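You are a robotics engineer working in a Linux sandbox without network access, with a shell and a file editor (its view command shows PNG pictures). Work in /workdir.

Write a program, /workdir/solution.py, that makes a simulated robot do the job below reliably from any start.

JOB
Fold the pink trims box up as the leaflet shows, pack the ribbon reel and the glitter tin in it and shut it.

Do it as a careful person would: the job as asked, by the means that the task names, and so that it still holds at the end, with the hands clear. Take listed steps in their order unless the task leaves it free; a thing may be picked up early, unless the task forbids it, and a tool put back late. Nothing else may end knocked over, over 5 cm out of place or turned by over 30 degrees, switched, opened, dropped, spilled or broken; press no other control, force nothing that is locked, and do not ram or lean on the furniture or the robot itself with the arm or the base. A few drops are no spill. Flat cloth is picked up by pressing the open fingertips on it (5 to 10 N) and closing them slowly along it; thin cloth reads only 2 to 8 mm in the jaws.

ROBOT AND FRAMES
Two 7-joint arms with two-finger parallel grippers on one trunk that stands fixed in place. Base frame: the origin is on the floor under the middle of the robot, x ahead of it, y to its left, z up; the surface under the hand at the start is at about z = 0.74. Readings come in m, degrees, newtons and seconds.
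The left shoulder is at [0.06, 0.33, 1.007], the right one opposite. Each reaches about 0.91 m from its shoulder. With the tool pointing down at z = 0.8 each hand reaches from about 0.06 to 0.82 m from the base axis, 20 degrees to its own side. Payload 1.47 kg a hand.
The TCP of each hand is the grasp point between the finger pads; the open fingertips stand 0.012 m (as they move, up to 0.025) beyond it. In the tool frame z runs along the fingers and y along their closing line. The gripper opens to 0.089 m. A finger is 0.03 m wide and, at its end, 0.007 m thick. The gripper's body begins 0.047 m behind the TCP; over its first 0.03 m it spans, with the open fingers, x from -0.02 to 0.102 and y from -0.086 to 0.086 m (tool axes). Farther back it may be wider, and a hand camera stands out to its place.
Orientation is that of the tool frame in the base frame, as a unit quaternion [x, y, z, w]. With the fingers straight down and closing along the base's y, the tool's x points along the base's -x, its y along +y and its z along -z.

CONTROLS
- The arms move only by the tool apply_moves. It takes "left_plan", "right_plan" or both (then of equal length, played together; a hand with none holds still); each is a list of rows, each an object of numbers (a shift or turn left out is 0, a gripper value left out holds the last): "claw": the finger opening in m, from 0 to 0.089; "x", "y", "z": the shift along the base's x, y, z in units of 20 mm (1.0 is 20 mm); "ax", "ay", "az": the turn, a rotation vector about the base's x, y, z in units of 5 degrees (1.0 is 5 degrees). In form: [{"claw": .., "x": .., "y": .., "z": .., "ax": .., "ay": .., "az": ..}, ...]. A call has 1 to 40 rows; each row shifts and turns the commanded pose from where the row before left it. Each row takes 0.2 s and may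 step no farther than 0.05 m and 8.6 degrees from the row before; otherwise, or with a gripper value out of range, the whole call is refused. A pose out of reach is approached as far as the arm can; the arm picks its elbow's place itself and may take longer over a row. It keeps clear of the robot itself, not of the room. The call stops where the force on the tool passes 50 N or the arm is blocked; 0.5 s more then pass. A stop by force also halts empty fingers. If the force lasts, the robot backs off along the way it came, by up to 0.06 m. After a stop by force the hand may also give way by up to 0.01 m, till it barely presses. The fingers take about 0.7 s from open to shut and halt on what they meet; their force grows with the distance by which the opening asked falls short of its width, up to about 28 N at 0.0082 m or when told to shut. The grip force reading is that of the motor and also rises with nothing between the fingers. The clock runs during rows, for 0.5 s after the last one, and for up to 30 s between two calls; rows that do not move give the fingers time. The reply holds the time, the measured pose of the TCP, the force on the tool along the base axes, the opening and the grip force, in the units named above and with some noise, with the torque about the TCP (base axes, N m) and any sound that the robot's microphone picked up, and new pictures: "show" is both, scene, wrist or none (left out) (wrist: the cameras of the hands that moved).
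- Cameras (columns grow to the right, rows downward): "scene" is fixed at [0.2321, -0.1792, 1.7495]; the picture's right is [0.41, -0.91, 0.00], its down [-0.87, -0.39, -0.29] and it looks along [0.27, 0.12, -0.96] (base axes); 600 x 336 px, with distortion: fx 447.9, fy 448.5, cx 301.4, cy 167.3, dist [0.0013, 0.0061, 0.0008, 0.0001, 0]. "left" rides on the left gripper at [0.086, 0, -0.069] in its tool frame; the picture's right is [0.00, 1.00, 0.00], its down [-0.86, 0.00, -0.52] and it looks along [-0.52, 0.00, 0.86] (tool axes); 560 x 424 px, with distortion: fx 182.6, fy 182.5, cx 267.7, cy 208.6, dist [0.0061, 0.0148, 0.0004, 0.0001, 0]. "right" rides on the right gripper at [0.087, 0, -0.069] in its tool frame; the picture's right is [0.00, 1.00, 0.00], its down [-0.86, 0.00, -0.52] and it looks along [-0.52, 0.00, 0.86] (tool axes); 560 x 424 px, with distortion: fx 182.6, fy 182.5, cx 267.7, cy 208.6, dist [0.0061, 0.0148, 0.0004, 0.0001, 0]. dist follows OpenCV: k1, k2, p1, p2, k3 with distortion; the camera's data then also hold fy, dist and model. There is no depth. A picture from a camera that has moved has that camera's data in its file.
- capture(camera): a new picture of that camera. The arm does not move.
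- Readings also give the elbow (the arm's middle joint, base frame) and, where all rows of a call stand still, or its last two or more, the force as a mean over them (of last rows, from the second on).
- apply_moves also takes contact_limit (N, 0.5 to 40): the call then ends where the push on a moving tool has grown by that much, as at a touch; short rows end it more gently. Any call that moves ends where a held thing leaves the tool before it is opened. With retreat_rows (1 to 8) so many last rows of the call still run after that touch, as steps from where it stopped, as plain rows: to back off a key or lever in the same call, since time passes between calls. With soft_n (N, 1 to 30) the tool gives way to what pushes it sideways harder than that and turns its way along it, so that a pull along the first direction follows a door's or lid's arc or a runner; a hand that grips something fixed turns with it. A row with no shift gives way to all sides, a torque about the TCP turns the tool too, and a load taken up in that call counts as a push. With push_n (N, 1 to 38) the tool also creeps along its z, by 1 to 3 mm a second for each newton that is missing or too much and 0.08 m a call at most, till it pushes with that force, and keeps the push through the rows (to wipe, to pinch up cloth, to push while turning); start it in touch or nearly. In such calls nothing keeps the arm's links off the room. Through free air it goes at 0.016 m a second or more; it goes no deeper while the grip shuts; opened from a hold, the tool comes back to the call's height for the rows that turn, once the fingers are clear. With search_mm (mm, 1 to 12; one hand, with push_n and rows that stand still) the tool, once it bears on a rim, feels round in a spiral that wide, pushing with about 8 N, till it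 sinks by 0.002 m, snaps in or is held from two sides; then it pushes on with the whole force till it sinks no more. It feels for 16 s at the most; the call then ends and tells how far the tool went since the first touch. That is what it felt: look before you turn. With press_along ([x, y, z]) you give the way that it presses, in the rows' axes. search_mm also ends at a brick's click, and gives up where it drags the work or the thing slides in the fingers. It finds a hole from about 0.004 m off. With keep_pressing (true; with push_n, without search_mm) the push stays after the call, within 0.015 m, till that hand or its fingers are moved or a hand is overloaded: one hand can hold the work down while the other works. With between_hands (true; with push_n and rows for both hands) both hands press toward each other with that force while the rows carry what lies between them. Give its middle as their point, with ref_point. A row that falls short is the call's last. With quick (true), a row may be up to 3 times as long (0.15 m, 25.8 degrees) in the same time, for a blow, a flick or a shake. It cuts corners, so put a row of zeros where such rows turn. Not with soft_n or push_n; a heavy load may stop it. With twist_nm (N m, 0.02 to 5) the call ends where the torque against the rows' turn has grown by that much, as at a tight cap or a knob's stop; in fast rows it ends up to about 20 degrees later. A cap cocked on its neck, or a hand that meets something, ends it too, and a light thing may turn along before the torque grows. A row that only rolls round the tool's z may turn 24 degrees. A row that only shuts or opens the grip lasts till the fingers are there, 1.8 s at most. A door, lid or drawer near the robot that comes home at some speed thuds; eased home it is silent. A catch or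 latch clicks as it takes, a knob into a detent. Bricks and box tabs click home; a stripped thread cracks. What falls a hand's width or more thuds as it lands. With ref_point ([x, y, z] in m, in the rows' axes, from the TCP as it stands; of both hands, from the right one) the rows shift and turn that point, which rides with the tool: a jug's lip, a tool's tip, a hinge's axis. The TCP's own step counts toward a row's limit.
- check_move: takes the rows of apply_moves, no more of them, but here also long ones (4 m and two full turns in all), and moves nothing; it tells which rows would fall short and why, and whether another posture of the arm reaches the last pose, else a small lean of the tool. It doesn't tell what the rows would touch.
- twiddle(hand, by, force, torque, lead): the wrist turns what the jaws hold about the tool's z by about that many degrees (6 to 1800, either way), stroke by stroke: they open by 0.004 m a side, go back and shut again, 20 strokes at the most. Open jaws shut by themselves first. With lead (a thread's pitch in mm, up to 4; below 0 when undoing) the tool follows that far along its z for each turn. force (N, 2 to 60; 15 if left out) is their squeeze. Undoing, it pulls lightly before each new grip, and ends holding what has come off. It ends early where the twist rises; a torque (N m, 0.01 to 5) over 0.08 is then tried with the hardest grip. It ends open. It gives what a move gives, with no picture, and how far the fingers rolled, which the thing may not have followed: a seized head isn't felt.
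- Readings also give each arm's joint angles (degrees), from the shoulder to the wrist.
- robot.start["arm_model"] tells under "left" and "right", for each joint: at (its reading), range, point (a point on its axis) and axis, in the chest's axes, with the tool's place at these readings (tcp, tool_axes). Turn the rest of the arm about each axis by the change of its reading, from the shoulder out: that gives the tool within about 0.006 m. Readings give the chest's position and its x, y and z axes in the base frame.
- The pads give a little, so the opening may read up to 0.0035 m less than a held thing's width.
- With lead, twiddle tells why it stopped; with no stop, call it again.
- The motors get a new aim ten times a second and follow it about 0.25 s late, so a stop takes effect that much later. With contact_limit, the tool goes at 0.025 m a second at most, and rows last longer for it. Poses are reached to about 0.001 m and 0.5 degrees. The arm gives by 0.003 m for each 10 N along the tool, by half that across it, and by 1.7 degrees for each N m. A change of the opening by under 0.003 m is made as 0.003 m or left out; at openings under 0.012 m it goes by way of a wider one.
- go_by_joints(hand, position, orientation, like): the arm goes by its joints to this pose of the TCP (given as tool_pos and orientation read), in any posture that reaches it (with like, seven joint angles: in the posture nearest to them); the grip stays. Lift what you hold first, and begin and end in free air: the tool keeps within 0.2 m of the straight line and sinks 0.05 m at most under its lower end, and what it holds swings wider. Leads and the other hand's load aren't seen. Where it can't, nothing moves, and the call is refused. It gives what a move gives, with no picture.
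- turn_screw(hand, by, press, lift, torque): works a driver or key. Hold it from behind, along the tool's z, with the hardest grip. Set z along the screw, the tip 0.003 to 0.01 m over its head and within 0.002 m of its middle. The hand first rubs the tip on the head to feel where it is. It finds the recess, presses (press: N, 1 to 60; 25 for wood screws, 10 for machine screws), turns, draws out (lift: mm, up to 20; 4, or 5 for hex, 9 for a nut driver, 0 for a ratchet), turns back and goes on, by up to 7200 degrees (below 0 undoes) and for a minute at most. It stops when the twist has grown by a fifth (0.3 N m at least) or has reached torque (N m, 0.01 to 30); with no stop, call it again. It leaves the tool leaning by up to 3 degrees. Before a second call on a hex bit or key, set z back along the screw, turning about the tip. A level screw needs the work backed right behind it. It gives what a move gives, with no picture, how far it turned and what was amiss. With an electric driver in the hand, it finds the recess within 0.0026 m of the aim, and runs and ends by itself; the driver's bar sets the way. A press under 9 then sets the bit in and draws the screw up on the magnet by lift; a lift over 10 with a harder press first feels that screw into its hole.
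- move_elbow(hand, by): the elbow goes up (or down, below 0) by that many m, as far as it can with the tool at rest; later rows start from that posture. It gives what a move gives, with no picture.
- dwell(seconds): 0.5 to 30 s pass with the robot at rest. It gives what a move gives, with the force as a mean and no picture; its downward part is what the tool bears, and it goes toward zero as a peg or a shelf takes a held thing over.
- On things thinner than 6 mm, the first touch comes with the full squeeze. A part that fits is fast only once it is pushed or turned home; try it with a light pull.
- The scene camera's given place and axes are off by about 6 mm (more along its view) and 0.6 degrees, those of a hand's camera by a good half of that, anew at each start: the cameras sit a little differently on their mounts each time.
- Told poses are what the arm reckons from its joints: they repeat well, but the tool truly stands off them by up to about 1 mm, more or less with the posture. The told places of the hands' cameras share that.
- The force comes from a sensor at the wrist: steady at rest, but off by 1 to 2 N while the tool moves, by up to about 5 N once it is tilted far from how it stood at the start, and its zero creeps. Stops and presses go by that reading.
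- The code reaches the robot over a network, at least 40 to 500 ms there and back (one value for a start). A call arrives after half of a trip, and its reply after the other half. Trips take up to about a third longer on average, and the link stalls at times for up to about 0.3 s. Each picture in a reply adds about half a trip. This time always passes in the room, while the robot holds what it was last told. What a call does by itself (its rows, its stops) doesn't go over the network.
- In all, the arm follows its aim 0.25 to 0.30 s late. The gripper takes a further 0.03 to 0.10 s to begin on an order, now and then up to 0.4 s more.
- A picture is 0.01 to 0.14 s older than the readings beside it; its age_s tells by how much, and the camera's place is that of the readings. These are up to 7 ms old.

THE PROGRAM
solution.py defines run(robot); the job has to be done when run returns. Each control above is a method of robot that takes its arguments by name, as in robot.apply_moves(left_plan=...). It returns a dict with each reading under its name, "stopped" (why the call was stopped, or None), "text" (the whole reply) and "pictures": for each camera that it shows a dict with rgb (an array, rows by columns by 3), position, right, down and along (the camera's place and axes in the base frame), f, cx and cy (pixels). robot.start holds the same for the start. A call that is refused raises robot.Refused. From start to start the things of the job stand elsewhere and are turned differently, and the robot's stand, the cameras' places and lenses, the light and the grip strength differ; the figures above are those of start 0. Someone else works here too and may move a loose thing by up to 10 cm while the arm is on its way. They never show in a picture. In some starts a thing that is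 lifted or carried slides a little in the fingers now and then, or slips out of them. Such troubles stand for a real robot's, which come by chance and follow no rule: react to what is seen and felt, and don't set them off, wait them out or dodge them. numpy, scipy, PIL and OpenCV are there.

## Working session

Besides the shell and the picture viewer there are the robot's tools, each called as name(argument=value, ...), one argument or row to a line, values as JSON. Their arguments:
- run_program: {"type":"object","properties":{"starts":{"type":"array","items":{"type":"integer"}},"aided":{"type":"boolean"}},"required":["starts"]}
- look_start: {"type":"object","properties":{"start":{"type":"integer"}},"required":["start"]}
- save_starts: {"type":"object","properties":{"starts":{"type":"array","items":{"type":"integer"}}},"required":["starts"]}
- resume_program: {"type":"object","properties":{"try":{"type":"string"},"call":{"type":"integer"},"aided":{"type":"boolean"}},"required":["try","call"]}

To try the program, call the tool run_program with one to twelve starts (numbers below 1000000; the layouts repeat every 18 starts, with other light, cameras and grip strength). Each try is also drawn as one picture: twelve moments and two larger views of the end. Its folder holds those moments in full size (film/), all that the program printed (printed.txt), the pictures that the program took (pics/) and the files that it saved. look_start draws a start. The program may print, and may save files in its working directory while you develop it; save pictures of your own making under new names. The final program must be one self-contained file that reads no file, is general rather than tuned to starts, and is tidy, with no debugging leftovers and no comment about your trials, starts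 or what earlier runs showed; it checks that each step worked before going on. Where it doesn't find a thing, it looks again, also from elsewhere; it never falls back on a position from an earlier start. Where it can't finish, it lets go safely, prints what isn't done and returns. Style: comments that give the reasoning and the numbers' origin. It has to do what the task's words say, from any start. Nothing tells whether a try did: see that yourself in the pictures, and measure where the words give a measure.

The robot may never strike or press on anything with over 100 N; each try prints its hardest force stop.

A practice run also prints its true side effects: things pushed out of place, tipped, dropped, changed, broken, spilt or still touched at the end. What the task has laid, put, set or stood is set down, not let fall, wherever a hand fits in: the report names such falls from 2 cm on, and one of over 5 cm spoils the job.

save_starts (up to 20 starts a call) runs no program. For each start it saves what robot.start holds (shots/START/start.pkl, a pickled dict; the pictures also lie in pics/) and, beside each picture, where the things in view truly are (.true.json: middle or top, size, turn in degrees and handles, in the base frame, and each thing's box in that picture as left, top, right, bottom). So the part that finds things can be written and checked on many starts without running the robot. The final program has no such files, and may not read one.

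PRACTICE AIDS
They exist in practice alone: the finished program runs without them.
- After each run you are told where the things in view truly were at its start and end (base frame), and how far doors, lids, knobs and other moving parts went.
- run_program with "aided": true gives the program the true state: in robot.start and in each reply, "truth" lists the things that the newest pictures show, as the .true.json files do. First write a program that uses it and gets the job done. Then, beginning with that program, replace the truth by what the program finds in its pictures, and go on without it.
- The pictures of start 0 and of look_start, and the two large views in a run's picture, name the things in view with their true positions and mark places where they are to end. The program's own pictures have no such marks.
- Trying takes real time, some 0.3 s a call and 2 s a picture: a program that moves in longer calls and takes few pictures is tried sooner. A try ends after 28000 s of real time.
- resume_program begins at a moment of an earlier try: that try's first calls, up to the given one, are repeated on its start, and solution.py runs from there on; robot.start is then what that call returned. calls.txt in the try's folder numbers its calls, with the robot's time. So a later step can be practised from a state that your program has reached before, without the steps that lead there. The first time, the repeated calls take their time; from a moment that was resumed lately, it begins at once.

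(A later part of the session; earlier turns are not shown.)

```bash
cd /workdir; ls; ls src src/* tmp old | head -100; wc -l src/*.py
```

```text
__pycache__
mont.py
old
ops.py
pics
runs
shots
solution.py
src
start0
tmp
vis.py
xl.py
src/a_geom.py
src/b_arm.py
src/b_sight.py
src/c_rig.py
src/d_plan.py
src/devlog.py
src/e_moves.py
src/f_job.py

old:
e_ops_v2.py
src_v1
src_v2

src:
__pycache__
a_geom.py
b_arm.py
b_sight.py
c_rig.py
d_plan.py
devlog.py
e_moves.py
f_job.py

src/__pycache__:
a_geom.cpython-313.pyc
b_arm.cpython-313.pyc
c_rig.cpython-313.pyc
d_plan.cpython-313.pyc
e_ops.cpython-313.pyc

tmp:
all_scene.png
armov.py
col.py
dat.py
left0.png
left1.png
m.png
m2.png
right0.png
right1.png
rnd.py
scan.py
scenes0.png
scenes1.png
t1.py
t2.py
t3.py
v1.py
v2.py
v3.py
  183 src/a_geom.py
  104 src/b_arm.py
  343 src/b_sight.py
  139 src/c_rig.py
  138 src/d_plan.py
   75 src/devlog.py
  123 src/e_moves.py
  447 src/f_job.py
 1552 total
```

```bash
cd /workdir/src; cat a_geom.py b_arm.py
```

```text
import re
from collections import namedtuple
from itertools import product

import cv2
import numpy as np
from scipy.spatial.transform import Rotation

# Lengths are in mm and angles in degrees; metres appear only where the robot is addressed.
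# Two frames are used, both with z = 0 on the table: the room (the robot's base axes) and
# the box (origin in the middle of its base, U along the front wall, V toward the lid).
U, V, Z = np.eye(3)
TABLE = 740.0
HANDS = ("left", "right")
OPEN = 89.0


class Miss(Exception):
    """An attempt that went wrong and can be made again."""


class GiveUp(Exception):
    """A step that cannot be completed; the text says which."""


def other(hand):
    return HANDS[hand == "left"]


def unit(vector):
    return np.asarray(vector, float) / np.linalg.norm(vector)


def sin(degrees):
    return np.sin(np.radians(degrees))


def cos(degrees):
    return np.cos(np.radians(degrees))


def wrap(degrees):
    return (degrees + 180) % 360 - 180


def heading(degrees):
    return np.array([cos(degrees), sin(degrees), 0.0])


def turn(axis, degrees):
    return Rotation.from_rotvec(unit(axis) * degrees, degrees=True).as_matrix()


def lean(toward, degrees):
    """The rotation that tips an upright hand's wrist toward a level direction."""
    return turn(np.cross(Z, toward), degrees)


def upright(camera):
    """Tool axes with the fingers straight down and the camera on the given side."""
    return np.column_stack([camera, np.cross(-Z, camera), -Z])


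def tip_reach(width):
    """How far the fingertips stand beyond the TCP: they swing on a 55 mm crank."""
    return -29.9 + 55 * np.sqrt(1 - ((width - 18) / 110) ** 2)


# A pose of a hand: TCP, tool axes, opening, and the least number of rows to take to it.
Way = namedtuple("Way", "p R width rows", defaults=[1])


def tips_at(point, R, width, rows=1, offset=(0, 0)):
    """The pose that puts the middle between the fingertips (plus a tool x, y offset) at a point."""
    return Way(np.asarray(point, float) - R @ [*offset, tip_reach(width)], R, width, rows)


def pad_at(point, R, width, side, rows=1, corner=np.zeros(3)):
    """The pose that puts the end of the pad of the finger on `side` at a point: the middle
    of that 30 mm edge, or its corner in the direction `corner`."""
    offset = 15 * np.sign(R[:, 0] @ corner), width / 2 * np.sign(R[:, 1] @ side)
    return tips_at(point, R, width, rows, offset)


def raised(way, by):
    return way._replace(p=way.p + by * Z, rows=1)


class Place(namedtuple("Place", "x y yaw")):
    """Where a thing lies on the table."""

    @property
    def R(self):
        c, s = cos(self.yaw), sin(self.yaw)
        return np.array([[c, -s, 0], [s, c, 0], [0, 0, 1]])

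    def to_room(self, points):
        return np.asarray(points, float) @ self.R.T + [self.x, self.y, 0]

    def from_room(self, points):
        return (np.asarray(points, float) - [self.x, self.y, 0]) @ self.R

    def carry(self, way):
        return way._replace(p=self.to_room(way.p), R=self.R @ way.R)


# ---------------------------------------------------------------------------------------
# The blank, as measured on its pictures. The card is 3 mm thick and folds about its middle.

CARD = 3.0
SIDE_HINGE, SIDE_EDGE = 91.5, 145.0
EAR_HINGE = 68.0
WALL_HINGE, WALL_HEIGHT = 71.5, 53.0
FRONT_EDGE = 183.0
WING_HINGE, WING_EDGE = 87.0, 132.6
FLAP_HINGE, FLAP_EDGE = 257.8, 303.0

# A panel hangs on its parent by a crease through `hinge`; `out` points away from the crease.
Panel = namedtuple("Panel", "parent hinge out outline")


def mirrored(half):
    return half + [(-u, v) for u, v in half[::-1]]


def make_panels():
    panels = {
        "base": Panel(None, (0, 0), V, mirrored([(91.5, -71.5), (91.5, 71.5)])),
        "front wall": Panel("base", (0, -71.5), -V, mirrored([(93, -124.3), (93, -71.5)])),
        "wall top": Panel("front wall", (0, -124.3), -V, mirrored([(93, -131.5), (93, -124.3)])),
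        "inner wall": Panel("wall top", (0, -131.5), -V, mirrored(
            [(35, -183.3), (35, -186.4), (66, -186.4), (66, -183.3), (86.5, -183.3), (89.4, -131.5)])),
        "back wall": Panel("base", (0, 71.5), V, mirrored([(92, 71.5), (92, 124.8)])),
        "lid": Panel("back wall", (0, 124.8), V, mirrored([(87, 124.8), (87, 257.8)])),
        "lid flap": Panel("lid", (0, 257.8), V, mirrored([(82.5, 257.8), (71.2, 303)])),
    }
    ear = [(94.5, 68), (143.3, 68), (143.3, 108.5), (133.5, 129.1), (94.5, 129.1)]
    wing = [(87, 130), (109.5, 143), (123.5, 161), (132.6, 181), (132.6, 234.5), (87, 252)]
    for s, name in ((1, "right"), (-1, "left")):
        panels[name + " side"] = Panel("base", (s * 91.5, 0), s * U, [
            (s * 91.5, -68), (s * 145, -68), (s * 145, 68), (s * 91.5, 68)])
        panels[name + " lid wing"] = Panel("lid", (s * 87, 0), s * U, [(s * u, v) for u, v in wing])
        for e, end in ((1, "back"), (-1, "front")):
            panels[f"{name} {end} ear"] = Panel(
                name + " side", (0, e * 68), e * V, [(s * u, e * v) for u, v in ear])
    return panels


PANELS = make_panels()


def named(sign):
    return "right" if sign > 0 else "left"


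def fold(angles):
    """For each panel, the rotation and shift that take it from the flat blank to its place."""
    frames = {}
    for name, panel in PANELS.items():
        R, shift = frames.get(panel.parent, (np.eye(3), np.zeros(3)))
        angle = angles.get(name, 0)
        if angle:
            hinge = np.array([*panel.hinge, CARD / 2])
            bend = turn(np.cross(panel.out, Z), angle)
            R, shift = R @ bend, R @ (hinge - bend @ hinge) + shift
        frames[name] = R, shift
    return frames


def along_outline(outline, spacing):
    """Points at most `spacing` apart round a closed outline."""
    corners = np.array(outline, float)
    return np.vstack([np.linspace(a, b, int(np.linalg.norm(b - a) / spacing) + 1, endpoint=False)
                      for a, b in zip(corners, np.roll(corners, -1, 0))])


def card_points(angles, spacing=15):
    """Points on the rims of all panels, in the box frame."""
    points = []
    for name, (R, shift) in fold(angles).items():
        rim = along_outline(PANELS[name].outline, spacing)
        points.append(np.column_stack([rim, np.full(len(rim), CARD / 2)]) @ R.T + shift)
    return np.vstack(points)
from a_geom import *

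# ---------------------------------------------------------------------------------------
# The arms. The robot keeps clear of itself only by stopping short, and not of the room at
# all, so postures are chosen beforehand on a model made of balls.

HAND_RADII = np.array([14, 14, 16, 16, 18, 18, 20, 20, 22, 16, 38, 42, 42, 45, 48])
ARM_RADII = np.concatenate([HAND_RADII, [55, 45, 42, 42, 50, 70, 60]])
FINGER_BALLS = 6
CAMERA_MOUNT = np.array([86.0, 0, -69])


def hand_balls(p, R, width):
    """Centres of the balls that cover a hand (fingers, knuckles, camera, bracket, body and
    wrist) for any number of poses."""
    p, R, width = np.reshape(p, (-1, 3)), np.reshape(R, (-1, 3, 3)), np.ravel(width)
    local = np.zeros((len(p), len(HAND_RADII), 3))
    local[:, :6, 1] = (width[:, None] / 2 + [2, 2, 4, 4, 8, 8]) * np.tile([1, -1], 3)
    local[:, :6, 2] = tip_reach(width)[:, None] - [16, 16, 37, 37, 58, 58]
    local[:, 6:8, 1] = np.outer(25 + 0.46 * width, [1, -1])
    local[:, 6:8, 2] = -58
    local[:, 8:] = [CAMERA_MOUNT, (55, 0, -100), (0, 0, -80), (0, 0, -115), (0, 0, -155),
                    (0, 0, -200), (0, 0, -247)]
    return p[:, None] + local @ R.transpose(0, 2, 1)


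def underside(way):
    """The height of a hand's lowest part."""
    return (hand_balls(*way[:3])[0, :, 2] - HAND_RADII).min()


class Arm:
    def __init__(self, start, hand):
        model = start["arm_model"][hand]
        axes = np.array(start["chest axes"])
        origin = np.array(start["chest position"]) * 1000 - TABLE * Z
        self.zero = np.array(model["at"], float)
        self.limits = np.array(model["range"], float)
        self.points = np.array(model["point"]) * 1000 @ axes + origin
        self.axes = np.array([unit(axis) for axis in model["axis"]]) @ axes
        self.tcp = np.array(model["tcp"]) * 1000 @ axes + origin
        self.tool = Rotation.from_matrix((np.array(model["tool_axes"]) @ axes).T).as_matrix()
        self.skew = np.array([np.cross(np.eye(3), axis) for axis in self.axes])
        # The two arms are alike but count their odd joints in opposite senses.
        self.sense = np.sign(self.axes[0, 2])

    def forward(self, joints):
        """TCP, tool axes, joint points and joint axes for rows of joint angles."""
        change = np.reshape(joints, (-1, 7)) - self.zero
        R, shift = np.tile(np.eye(3), (len(change), 1, 1)), np.zeros((len(change), 3))
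        points, axes = np.zeros((2, len(change), 7, 3))
        for i, skew in enumerate(self.skew):
            points[:, i], axes[:, i] = R @ self.points[i] + shift, R @ self.axes[i]
            angle = change[:, i, None, None]
            R = R @ (np.eye(3) + sin(angle) * skew + (1 - cos(angle)) * (skew @ skew))
            shift = points[:, i] - R @ self.points[i]
        return R @ self.tcp + shift, R @ self.tool, points, axes

    def solve(self, p, R, swivel):
        """Joint angles for poses, with the elbow swung `swivel` degrees out of the upright
        plane, and the ease of each posture: the degrees it has to spare (below 0: not reached)."""
        p, R = np.reshape(p, (-1, 3)), np.reshape(R, (-1, 3, 3))
        out = p - 200 * R[:, :, 2] - self.points[0]
        joints = np.tile([0.0, 20, 0, 100, 0, 60, 0], (len(p), 1))
        joints[:, 2] = swivel
        joints[:, 0] = self.sense * np.degrees(np.arctan2(out[:, 1], out[:, 0])) - joints[:, 2]
        free = [0, 1, 3, 4, 5]
        for _ in range(22):
            tcp, tool, points, axes = self.forward(joints)
            miss = np.hstack([p - tcp, 300 * (R[:, :, 2] - tool[:, :, 2])])
            slope = np.concatenate([np.cross(axes, tcp[:, None] - points),
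                                    300 * np.cross(axes, tool[:, None, :, 2])], 2)[:, free]
            step = np.linalg.solve(slope @ slope.transpose(0, 2, 1) + 100 * np.eye(5),
                                   slope @ miss[..., None])[..., 0]
            joints[:, free] += np.degrees(step / np.maximum(1, np.abs(step).max(1) / 0.4)[:, None])
        # The last joint only rolls the tool, so it follows from the rest.
        _, tool, _, axes = self.forward(joints)
        have, want = tool[:, :, 0], R[:, :, 0]
        joints[:, 6] += np.degrees(np.arctan2((np.cross(have, want) * axes[:, 6]).sum(1),
                                              (have * want).sum(1)))
        joints = wrap(joints)
        spare = np.minimum(joints - self.limits[:, 0], self.limits[:, 1] - joints).min(1)
        # The elbow is straight at 23 degrees. The wrist is straight at 0, where the arm's own
        # solver swings it about unforeseeably.
        ease = np.minimum.reduce([spare + 10, joints[:, 3] - 25, 1.5 * (joints[:, 5] - 5)])
        return joints, np.where((np.abs(miss).max(1) < 1.5) & (spare > 0), ease, -100.0)

    def balls(self, joints, width):
        tcp, tool, points, axes = self.forward(joints)
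        wrist, elbow = points[:, 5], points[:, 3]
        side, back = -self.sense * axes[:, 5], -self.sense * axes[:, 4]
        links = [wrist, wrist + 70 * side, wrist + 75 * side + 80 * back,
                 wrist + 40 * side + 160 * back, wrist + 240 * back, elbow, (elbow + points[:, 1]) / 2]
        return np.concatenate([hand_balls(tcp, tool, np.broadcast_to(width, len(tcp))),
                               np.stack(links, 1)], 1)


def gaps(balls, radii, points, sizes=0):
    """For each set of balls, the least gap to any of the given points (or balls of `sizes`)."""
    points = np.reshape(points, (-1, 3))
    flat = balls.reshape(-1, 3)
    squares = (flat ** 2).sum(1)[:, None] + (points ** 2).sum(1) - 2 * flat @ points.T
    nearest = (np.sqrt(np.maximum(squares, 0)) - sizes).min(1, initial=1000)
    return (nearest.reshape(balls.shape[:2]) - radii).min(1)
```

```bash
cd /workdir/src; cat b_sight.py
```

```text
from b_arm import *

# ---------------------------------------------------------------------------------------
# Pictures. Colours are taken as logarithms relative to the grey table, which rids them of
# the camera's cast and of shadows: "red" is log(R/G), "blue" is log(B/G), "light" is log G.

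PINK_RED = 0.29  # the card's red


def ramp(values, zero, one):
    return np.clip((values - zero) / (one - zero), 0, 1)


class Camera:
    """What stays the same in all pictures of a camera: its lens, its colour cast, and how it
    sits on its mount (a shift in mm and a turn in degrees, both in its own axes)."""

    def __init__(self, name, picture):
        self.mount = np.zeros(6)
        self.doubt = np.repeat([7.0, 0.6] if name == "scene" else [3.5, 0.35], 3)
        self.focal = np.array([picture["f"], picture.get("fy", picture["f"])])
        self.centre = np.array([picture["cx"], picture["cy"]])
        self.size = np.array(picture["rgb"].shape[1::-1])
        lens = np.array([[self.focal[0], 0, self.centre[0]], [0, self.focal[1], self.centre[1]], [0, 0, 1]])
        self.maps = cv2.initUndistortRectifyMap(lens, np.array(picture.get("dist", np.zeros(5)), float),
                                                None, lens, tuple(self.size.tolist()), cv2.CV_32FC1)
        self.grey = None


class View:
    def __init__(self, camera, picture, balls):
        self.camera = camera
        self.told = (np.array(picture["position"]) * 1000 - TABLE * Z,
                     Rotation.from_matrix(np.column_stack(
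                         [picture[axis] for axis in ("right", "down", "along")])).as_matrix())
        rgb = cv2.remap(np.asarray(picture["rgb"], np.float32), *camera.maps, cv2.INTER_LINEAR,
                        borderMode=cv2.BORDER_REPLICATE)
        logs = np.log(cv2.GaussianBlur(rgb, (0, 0), 0.7) + 4)
        colour = np.dstack([logs[..., 0] - logs[..., 1], logs[..., 2] - logs[..., 1], logs[..., 1]])

        # On every fourth pixel: is the robot in the way, and is the working area behind it?
        pixels = np.dstack(np.meshgrid(*(np.arange(1.5, size, 4) for size in camera.size)))
        eye, rays = self.eye(), self.rays(pixels)
        apart = np.linalg.norm(balls[:, :3] - eye, axis=1)
        balls, apart = (values[apart > balls[:, 3] + 25] for values in (balls, apart))
        free = (rays @ (balls[:, :3] - eye).T < np.sqrt(apart ** 2 - (balls[:, 3] + 5) ** 2)).all(-1)
        self.free = cv2.resize(free.astype(np.uint8), tuple(camera.size.tolist()),
                               interpolation=cv2.INTER_NEAREST) > 0
        self.free &= (np.abs(np.dstack(camera.maps) - camera.size / 2 + 0.5) < camera.size / 2 - 2).all(-1)
        self.free[[0, -1]] = self.free[:, [0, -1]] = False
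        spots = eye - rays * (eye[2] / np.minimum(rays[..., 2:], -1e-3))
        ahead = free & (np.abs(spots[..., :2] - [520, -100]) < [250, 480]).all(-1)
        samples = colour[2::4, 2::4][ahead]
        if camera.grey is None:
            camera.grey = commonest_grey(samples)
        self.red, self.blue, self.light = (colour - camera.grey).transpose(2, 0, 1)
        lit = ramp(self.light, -2.0, -1.5)  # the colour of black things is only noise
        self.pink = (lit * ramp(self.red - 0.8 * np.abs(self.blue - 0.02), 0, PINK_RED - 0.02)).astype(np.float32)

    def eye(self):
        return self.told[0] + self.told[1] @ self.camera.mount[:3]

    def axes(self):
        return self.told[1] @ Rotation.from_rotvec(self.camera.mount[3:], degrees=True).as_matrix()

    def project(self, points):
        """Pixels of points; those behind the camera land far outside the picture."""
        local = (points - self.eye()) @ self.axes()
        pixels = local[..., :2] / np.maximum(local[..., 2:], 1) * self.camera.focal + self.camera.centre
        return np.where(local[..., 2:] > 10, pixels, -1e4)

    def rays(self, pixels):
        flat = (pixels - self.camera.centre) / self.camera.focal
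        rays = np.concatenate([flat, np.ones_like(flat[..., :1])], -1) @ self.axes().T
        return rays / np.linalg.norm(rays, axis=-1, keepdims=True)

    def read(self, image, pixels):
        """The image at the nearest pixels; the border stands for all that lies outside."""
        at = np.clip(pixels + 0.5, 0, self.camera.size - 1).astype(int)
        return image[at[..., 1], at[..., 0]]


def commonest_grey(colours):
    """The table's colour: the commonest one, with a handicap on red so that the card never wins."""
    colours = colours[colours[:, 2] > np.log(50)]
    counts, *edges = np.histogram2d(colours[:, 0], colours[:, 1], 80, [(-0.4, 0.4)] * 2)
    counts = cv2.GaussianBlur(counts, (0, 0), 1.5) * np.exp(-edges[0][1:, None] / 0.15)
    peak = [edge[i] + 0.005 for edge, i in zip(edges, np.unravel_index(counts.argmax(), counts.shape))]
    return np.median(colours[(np.abs(colours[:, :2] - peak) < 0.03).all(1)], 0)


# ---------------------------------------------------------------------------------------
# Finding things: a thing is where points on it have its colour and points round it do not.

def hunt(views, colour, inside, outside, xs, ys, yaws):
    """The best place on a grid, refined by halving the steps, and its score (-1 to 1)."""
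    points = np.vstack([inside, outside])
    weights = np.concatenate([np.full(len(part), sign * 0.5 / len(part))
                              for part, sign in ((inside, 1), (outside, -1))])
    images = [np.where(view.free, 2 * colour(view) - 1, 0).astype(np.float32) for view in views]

    def scores(places):
        result = []
        for part in np.array_split(places, len(places) // 2000 + 1):
            c, s = cos(part[:, 2:]), sin(part[:, 2:])
            spots = np.dstack([part[:, :1] + c * points[:, 0] - s * points[:, 1],
                               part[:, 1:2] + s * points[:, 0] + c * points[:, 1],
                               np.tile(points[:, 2], (len(part), 1))])
            total, seen = 0, 0
            for view, image in zip(views, images):
                pixels = view.project(spots)
                total = total + view.read(image, pixels) @ weights
                seen = seen + view.read(view.free, pixels) @ np.abs(weights)
            # Views that show nothing of a place neither count for it nor against it.
            result.append(total / np.maximum(seen, 0.8))
        return np.concatenate(result)

    places = np.array(list(product(xs, ys, yaws)), float)
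    step = np.array([axis[1] - axis[0] if len(axis) > 1 else 0 for axis in (xs, ys, yaws)], float)
    around = np.array(list(product((0, -1, 1), repeat=3)))
    for _ in range(5):
        step /= 2
        best = places[np.argsort(-scores(places))[:24]]
        places = np.unique((best[:, None] + around * step).reshape(-1, 3), axis=0)
    final = scores(places)
    return Place(*places[final >= final.max() - 0.005].mean(0)), final.max()


def rectangle(half_x, half_y, spacing, z=0.0):
    rim = along_outline([(-half_x, -half_y), (half_x, -half_y), (half_x, half_y), (-half_x, half_y)], spacing)
    return np.column_stack([rim, np.full(len(rim), z)])


def ring(radius, z, count=16):
    return np.array([radius * heading(angle) + z * Z for angle in np.arange(count) * 360 / count])


def panel_chart():
    """The flat blank at one pixel a mm, each panel drawn with its number."""
    chart = np.zeros((640, 320), np.uint8)
    for number, panel in enumerate(PANELS.values(), 1):
        cv2.fillPoly(chart, [np.round((np.array(panel.outline) + [160, 320]) * 16).astype(np.int32)],
                     number, shift=4)
    return chart


CHART = panel_chart()


def chart_at(points):
    at = np.clip(points[..., :2] + [160.5, 320.5], 0, [319, 639]).astype(int)
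    return CHART[at[..., 1], at[..., 0]]


def covered(view, pixels, place, angles):
    """Which of the pixels show card, if the box lies and is folded so."""
    eye, rays = place.from_room(view.eye()), view.rays(pixels) @ place.R
    hit = np.zeros(pixels.shape[:-1], bool)
    groups = {}
    for number, (R, shift) in enumerate(fold(angles).values(), 1):
        groups.setdefault(id(R), (R, shift, []))[2].append(number)
    for R, shift, numbers in groups.values():
        origin, directions = (eye - shift) @ R, rays @ R
        for depth in (0, CARD / 2, CARD):
            way = (depth - origin[2]) / (directions[..., 2] + 1e-9)
            hit |= (way > 0) & np.isin(chart_at(origin + way[..., None] * directions), numbers)
    return hit


def find_box(views, angles):
    """The box's rough place, wherever it may lie."""
    grid = np.array([(u, v, CARD) for u in range(-132, 133, 24) for v in range(-175, 300, 26)], float)
    frames = [None, *fold(angles).values()]
    inside = np.array([frames[number][0] @ point + frames[number][1]
                       for point, number in zip(grid, chart_at(grid)) if number])
    around = np.array([(u, v, 0) for u in range(-180, 181, 15) for v in range(-215, 340, 15)], float)
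    rim = card_points(angles)
    gap = gaps(around[:, None], 0, np.vstack([rim, inside]) * [1, 1, 0], 0)
    outside = around[(gap > 20) & (gap < 35)]
    return hunt(views, lambda view: view.pink, inside[::2], outside[::2],
                np.arange(200, 860, 30), np.arange(-550, 400, 30), np.arange(0, 360, 12))


LEAFLET_RISE, LEAFLET_HALF = np.array([193.0, 0, 265]), 210.0
BOARD_HALF, BOARD_TOP = (45.0, 90.0), 6.0
Item = namedtuple("Item", "width height colour")
ITEMS = {
    "ribbon reel": Item(52.0, 18.0, lambda view: ramp(view.blue, 0.06, 0.2)),
    "glitter tin": Item(48.0, 17.0, lambda view: np.maximum(ramp(view.blue, -0.28, -0.42),
                                                            ramp(view.light, 0.25, 0.4))),
}


def find_leaflet(views):
    """The middle of the leaflet's foot; its x points away from the robot. The paper is lighter
    and yellower than the table. Pink, which is both on it and before it, counts for neither."""
    def paper(view):
        return 0.5 * view.pink + (1 - view.pink) * ramp(view.light - 2.5 * view.blue, 0.15, 0.45)

    def border(margin):
        edge = LEAFLET_HALF + margin
        foot = [(-margin, y, 0) if margin > 0 else -margin * unit(LEAFLET_RISE) + y * V
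                for y in np.linspace(-edge, edge, 14)]
        return np.array(foot + [t * LEAFLET_RISE + y * V for t in np.linspace(0.1, 0.6, 6) for y in (-edge, edge)])

    return hunt(views, paper, np.vstack([border(-8), border(-25)]), np.vstack([border(8), border(25)]),
                np.arange(480, 1000, 18), np.arange(-520, 400, 24), np.arange(-28, 29, 7))


def find_board(views):
    """The wooden board on which the reel and the tin lie."""
    x, y = BOARD_HALF
    return hunt(views, lambda view: ramp(np.abs(view.blue), 0.06, 0.18),
                np.vstack([rectangle(x - m, y - m, 30, BOARD_TOP) for m in (5, 16)]),
                np.vstack([rectangle(x + m, y + m, 40) for m in (7, 18)]),
                np.arange(200, 860, 16), np.arange(-600, 560, 16), np.arange(0, 180, 18))


def find_item(views, item, floor, near=(520, -20), span=(340, 580)):
    """The middle of the reel or the tin, if it lies at the height `floor`."""
    radius, top = item.width / 2, floor + item.height
    inside = np.vstack([ring(radius - 3, top), ring(radius - 9, top, 8), ring(8, top, 4)])
    outside = np.vstack([ring(radius + 7, top - 4), ring(radius + 14, top - 4)])
    return hunt(views, item.colour, inside, outside,
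                *(np.arange(middle - half, middle + half, 8) for middle, half in zip(near, span)), [0])


# ---------------------------------------------------------------------------------------
# Measuring the box: its model's outline is fitted to the edges between pink and not pink.

def rim_points(spacing=7):
    """Points along the panels' rims: panel, place on the flat blank, and way along the rim."""
    numbers, points, ways = [], [], []
    for number, panel in enumerate(PANELS.values()):
        corners = np.column_stack([panel.outline, np.zeros(len(panel.outline))])
        sense = np.sign(np.cross(corners, np.roll(corners, -1, 0))[:, 2].sum())
        for a, b in zip(corners, np.roll(corners, -1, 0)):
            count = int(np.linalg.norm(b - a) / spacing)
            for part in (np.arange(count) + 0.5) / max(count, 1):
                numbers.append(number)
                points.append(a + (b - a) * part)
                ways.append(sense * unit(b - a))
    return np.array(numbers), np.array(points), np.array(ways)


RIM_PANELS, RIM_POINTS, RIM_WAYS = rim_points()


def folded(points, panels, place, angles):
    """Points of the flat blank, each on the panel with the given index, in the room."""
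    R, shift = map(np.array, zip(*fold(angles).values()))
    return place.to_room(np.einsum("nij,...nj->...ni", R[panels], points) + shift[panels])


def outline_edges(view, place, angles, reach):
    """The rim points that should lie on the outline, and how far from each, within `reach`
    pixels along the normal, the outline really is (NaN where there is none)."""
    probes = RIM_POINTS + np.array([0 * RIM_WAYS, CARD * Z + 0 * RIM_WAYS, RIM_WAYS, np.cross(Z, RIM_WAYS)])
    lower, upper, ahead, inward = view.project(folded(probes, RIM_PANELS, place, angles))
    normals = (ahead - lower)[:, ::-1] * [1, -1]
    normals /= np.linalg.norm(normals, axis=1, keepdims=True) + 1e-9
    normals *= np.where(((inward - lower) * normals).sum(1) > 0, -1, 1)[:, None]
    # Of the card's two faces, the one that lies farther out makes the outline.
    top = ((upper - lower) * normals).sum(1) > 0
    pixels = np.where(top[:, None], upper, lower)

    def across(distances, chosen):
        return pixels[chosen, None] + np.array(distances)[:, None] * normals[chosen, None]

    chosen = np.flatnonzero(view.read(view.free, across([-reach - 2, 0, reach + 2], slice(None))).all(1))
    chosen = chosen[(covered(view, across([-4, -2, 2, 4], chosen), place, angles) == [1, 1, 0, 0]).all(1)]
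    misses = np.zeros(0)
    if len(chosen):
        distances = np.arange(-reach - 3, reach + 3.1, 0.5)
        profiles = cv2.remap(view.pink, across(distances, chosen).astype(np.float32), None, cv2.INTER_LINEAR)
        windows = np.lib.stride_tricks.sliding_window_view(profiles, 13, axis=1)
        drops = windows[..., :4].mean(-1) - windows[..., -4:].mean(-1)
        rows, best = np.arange(len(chosen)), (drops + 0.2 * (windows[..., 4] - windows[..., 8])).argmax(1)
        # The area under the profile tells where the step lies, to a fraction of a pixel.
        window, drop = windows[rows, best], drops[rows, best]
        share = (window[:, 2:-2].mean(1) - window[:, -4:].mean(1)) / np.maximum(drop, 0.1)
        misses = np.where(drop > 0.45, distances[best + 6] + 4.5 * (share - 0.5), np.nan)
    points = RIM_POINTS[chosen] + np.outer(top[chosen], CARD * Z)
    return points, RIM_PANELS[chosen], normals[chosen], misses


def fit_box(views, place, angles, cameras=(), reaches=(9, 6, 4, 3, 3)):
    """Refine the box's place, the angles of its raised panels and the mounts of `cameras`.
    Also tells what share of the expected outline was found."""
    names = [name for name, angle in angles.items() if angle]
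    start = np.concatenate([place, [angles[name] for name in names], *[0 * c.mount for c in cameras]])
    doubt = np.concatenate([[20, 20, 8], np.full(len(names), 5.0), *[c.doubt for c in cameras]])
    values = np.concatenate([start[:3 + len(names)], *[camera.mount for camera in cameras]])

    def unpack(values):
        for camera, mount in zip(cameras, values[3 + len(names):].reshape(-1, 6)):
            camera.mount = mount
        return Place(*values[:3]), dict(zip(names, values[3:]))

    for reach in reaches:
        edges = [outline_edges(view, *unpack(values), reach) for view in views]
        misses = np.concatenate([edge[3] for edge in edges])

        def positions(values):
            state = unpack(values)
            return np.concatenate([(view.project(folded(points, panels, *state)) * normals).sum(1)
                                   for view, (points, panels, normals, _) in zip(views, edges)])

        found, now = np.isfinite(misses), positions(values)
        slopes = np.column_stack([(positions(values + 0.01 * nudge) - now)[found] / 0.01
                                  for nudge in np.eye(len(values))])
        step = np.zeros(len(values))
        for _ in range(6):
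            # Neighbouring edge points err alike, so each counts as good to 1.5 pixels only.
            weights = 1 / 1.5 ** 2 / (1 + ((misses[found] - slopes @ step) / (0.25 * reach)) ** 2)
            step = np.linalg.solve(slopes.T * weights @ slopes + np.diag(doubt ** -2),
                                   slopes.T * weights @ misses[found] + (start - values) / doubt ** 2)
        values = values + step
    FITLOG(locals())
    return *unpack(values), ((np.abs(misses[found] - slopes @ step) < 1.5).sum() + 3) / (len(misses) + 4)


def likeliest(views, place, angles, states):
    """Of several ways in which some panels may stand, the one whose silhouette matches best.
    The first is the one expected, and wins where the pictures cannot tell."""
    scores = np.zeros(len(states))
    names = [name for name, frames in zip(PANELS, zip(*(fold({**angles, **state}).values() for state in states)))
             if any(not np.allclose(R, frames[0][0]) for R, _ in frames)]
    moving = np.isin(RIM_PANELS, [list(PANELS).index(name) for name in names])
    swept = np.vstack([folded(RIM_POINTS[moving], RIM_PANELS[moving], place, {**angles, **state}) for state in states])
    for view in views:
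        corners = np.clip(view.project(swept), 0, view.camera.size)
        pixels = np.array(list(product(*map(np.arange, corners.min(0), corners.max(0), (2, 2))))).reshape(-1, 2)
        evidence = view.read(view.free, pixels) * (2 * view.read(view.pink, pixels) - 1)
        scores += [evidence @ covered(view, pixels, place, {**angles, **state}) for state in states]
    STATELOG(states, scores)  #DEV
    scores[0] += 5
    return states[scores.argmax()]

#DEV
LAST={}
def FITLOG(l): LAST.update(l)
def STATELOG(states,scores): LAST['states']=states; LAST['scores']=scores.copy()
```

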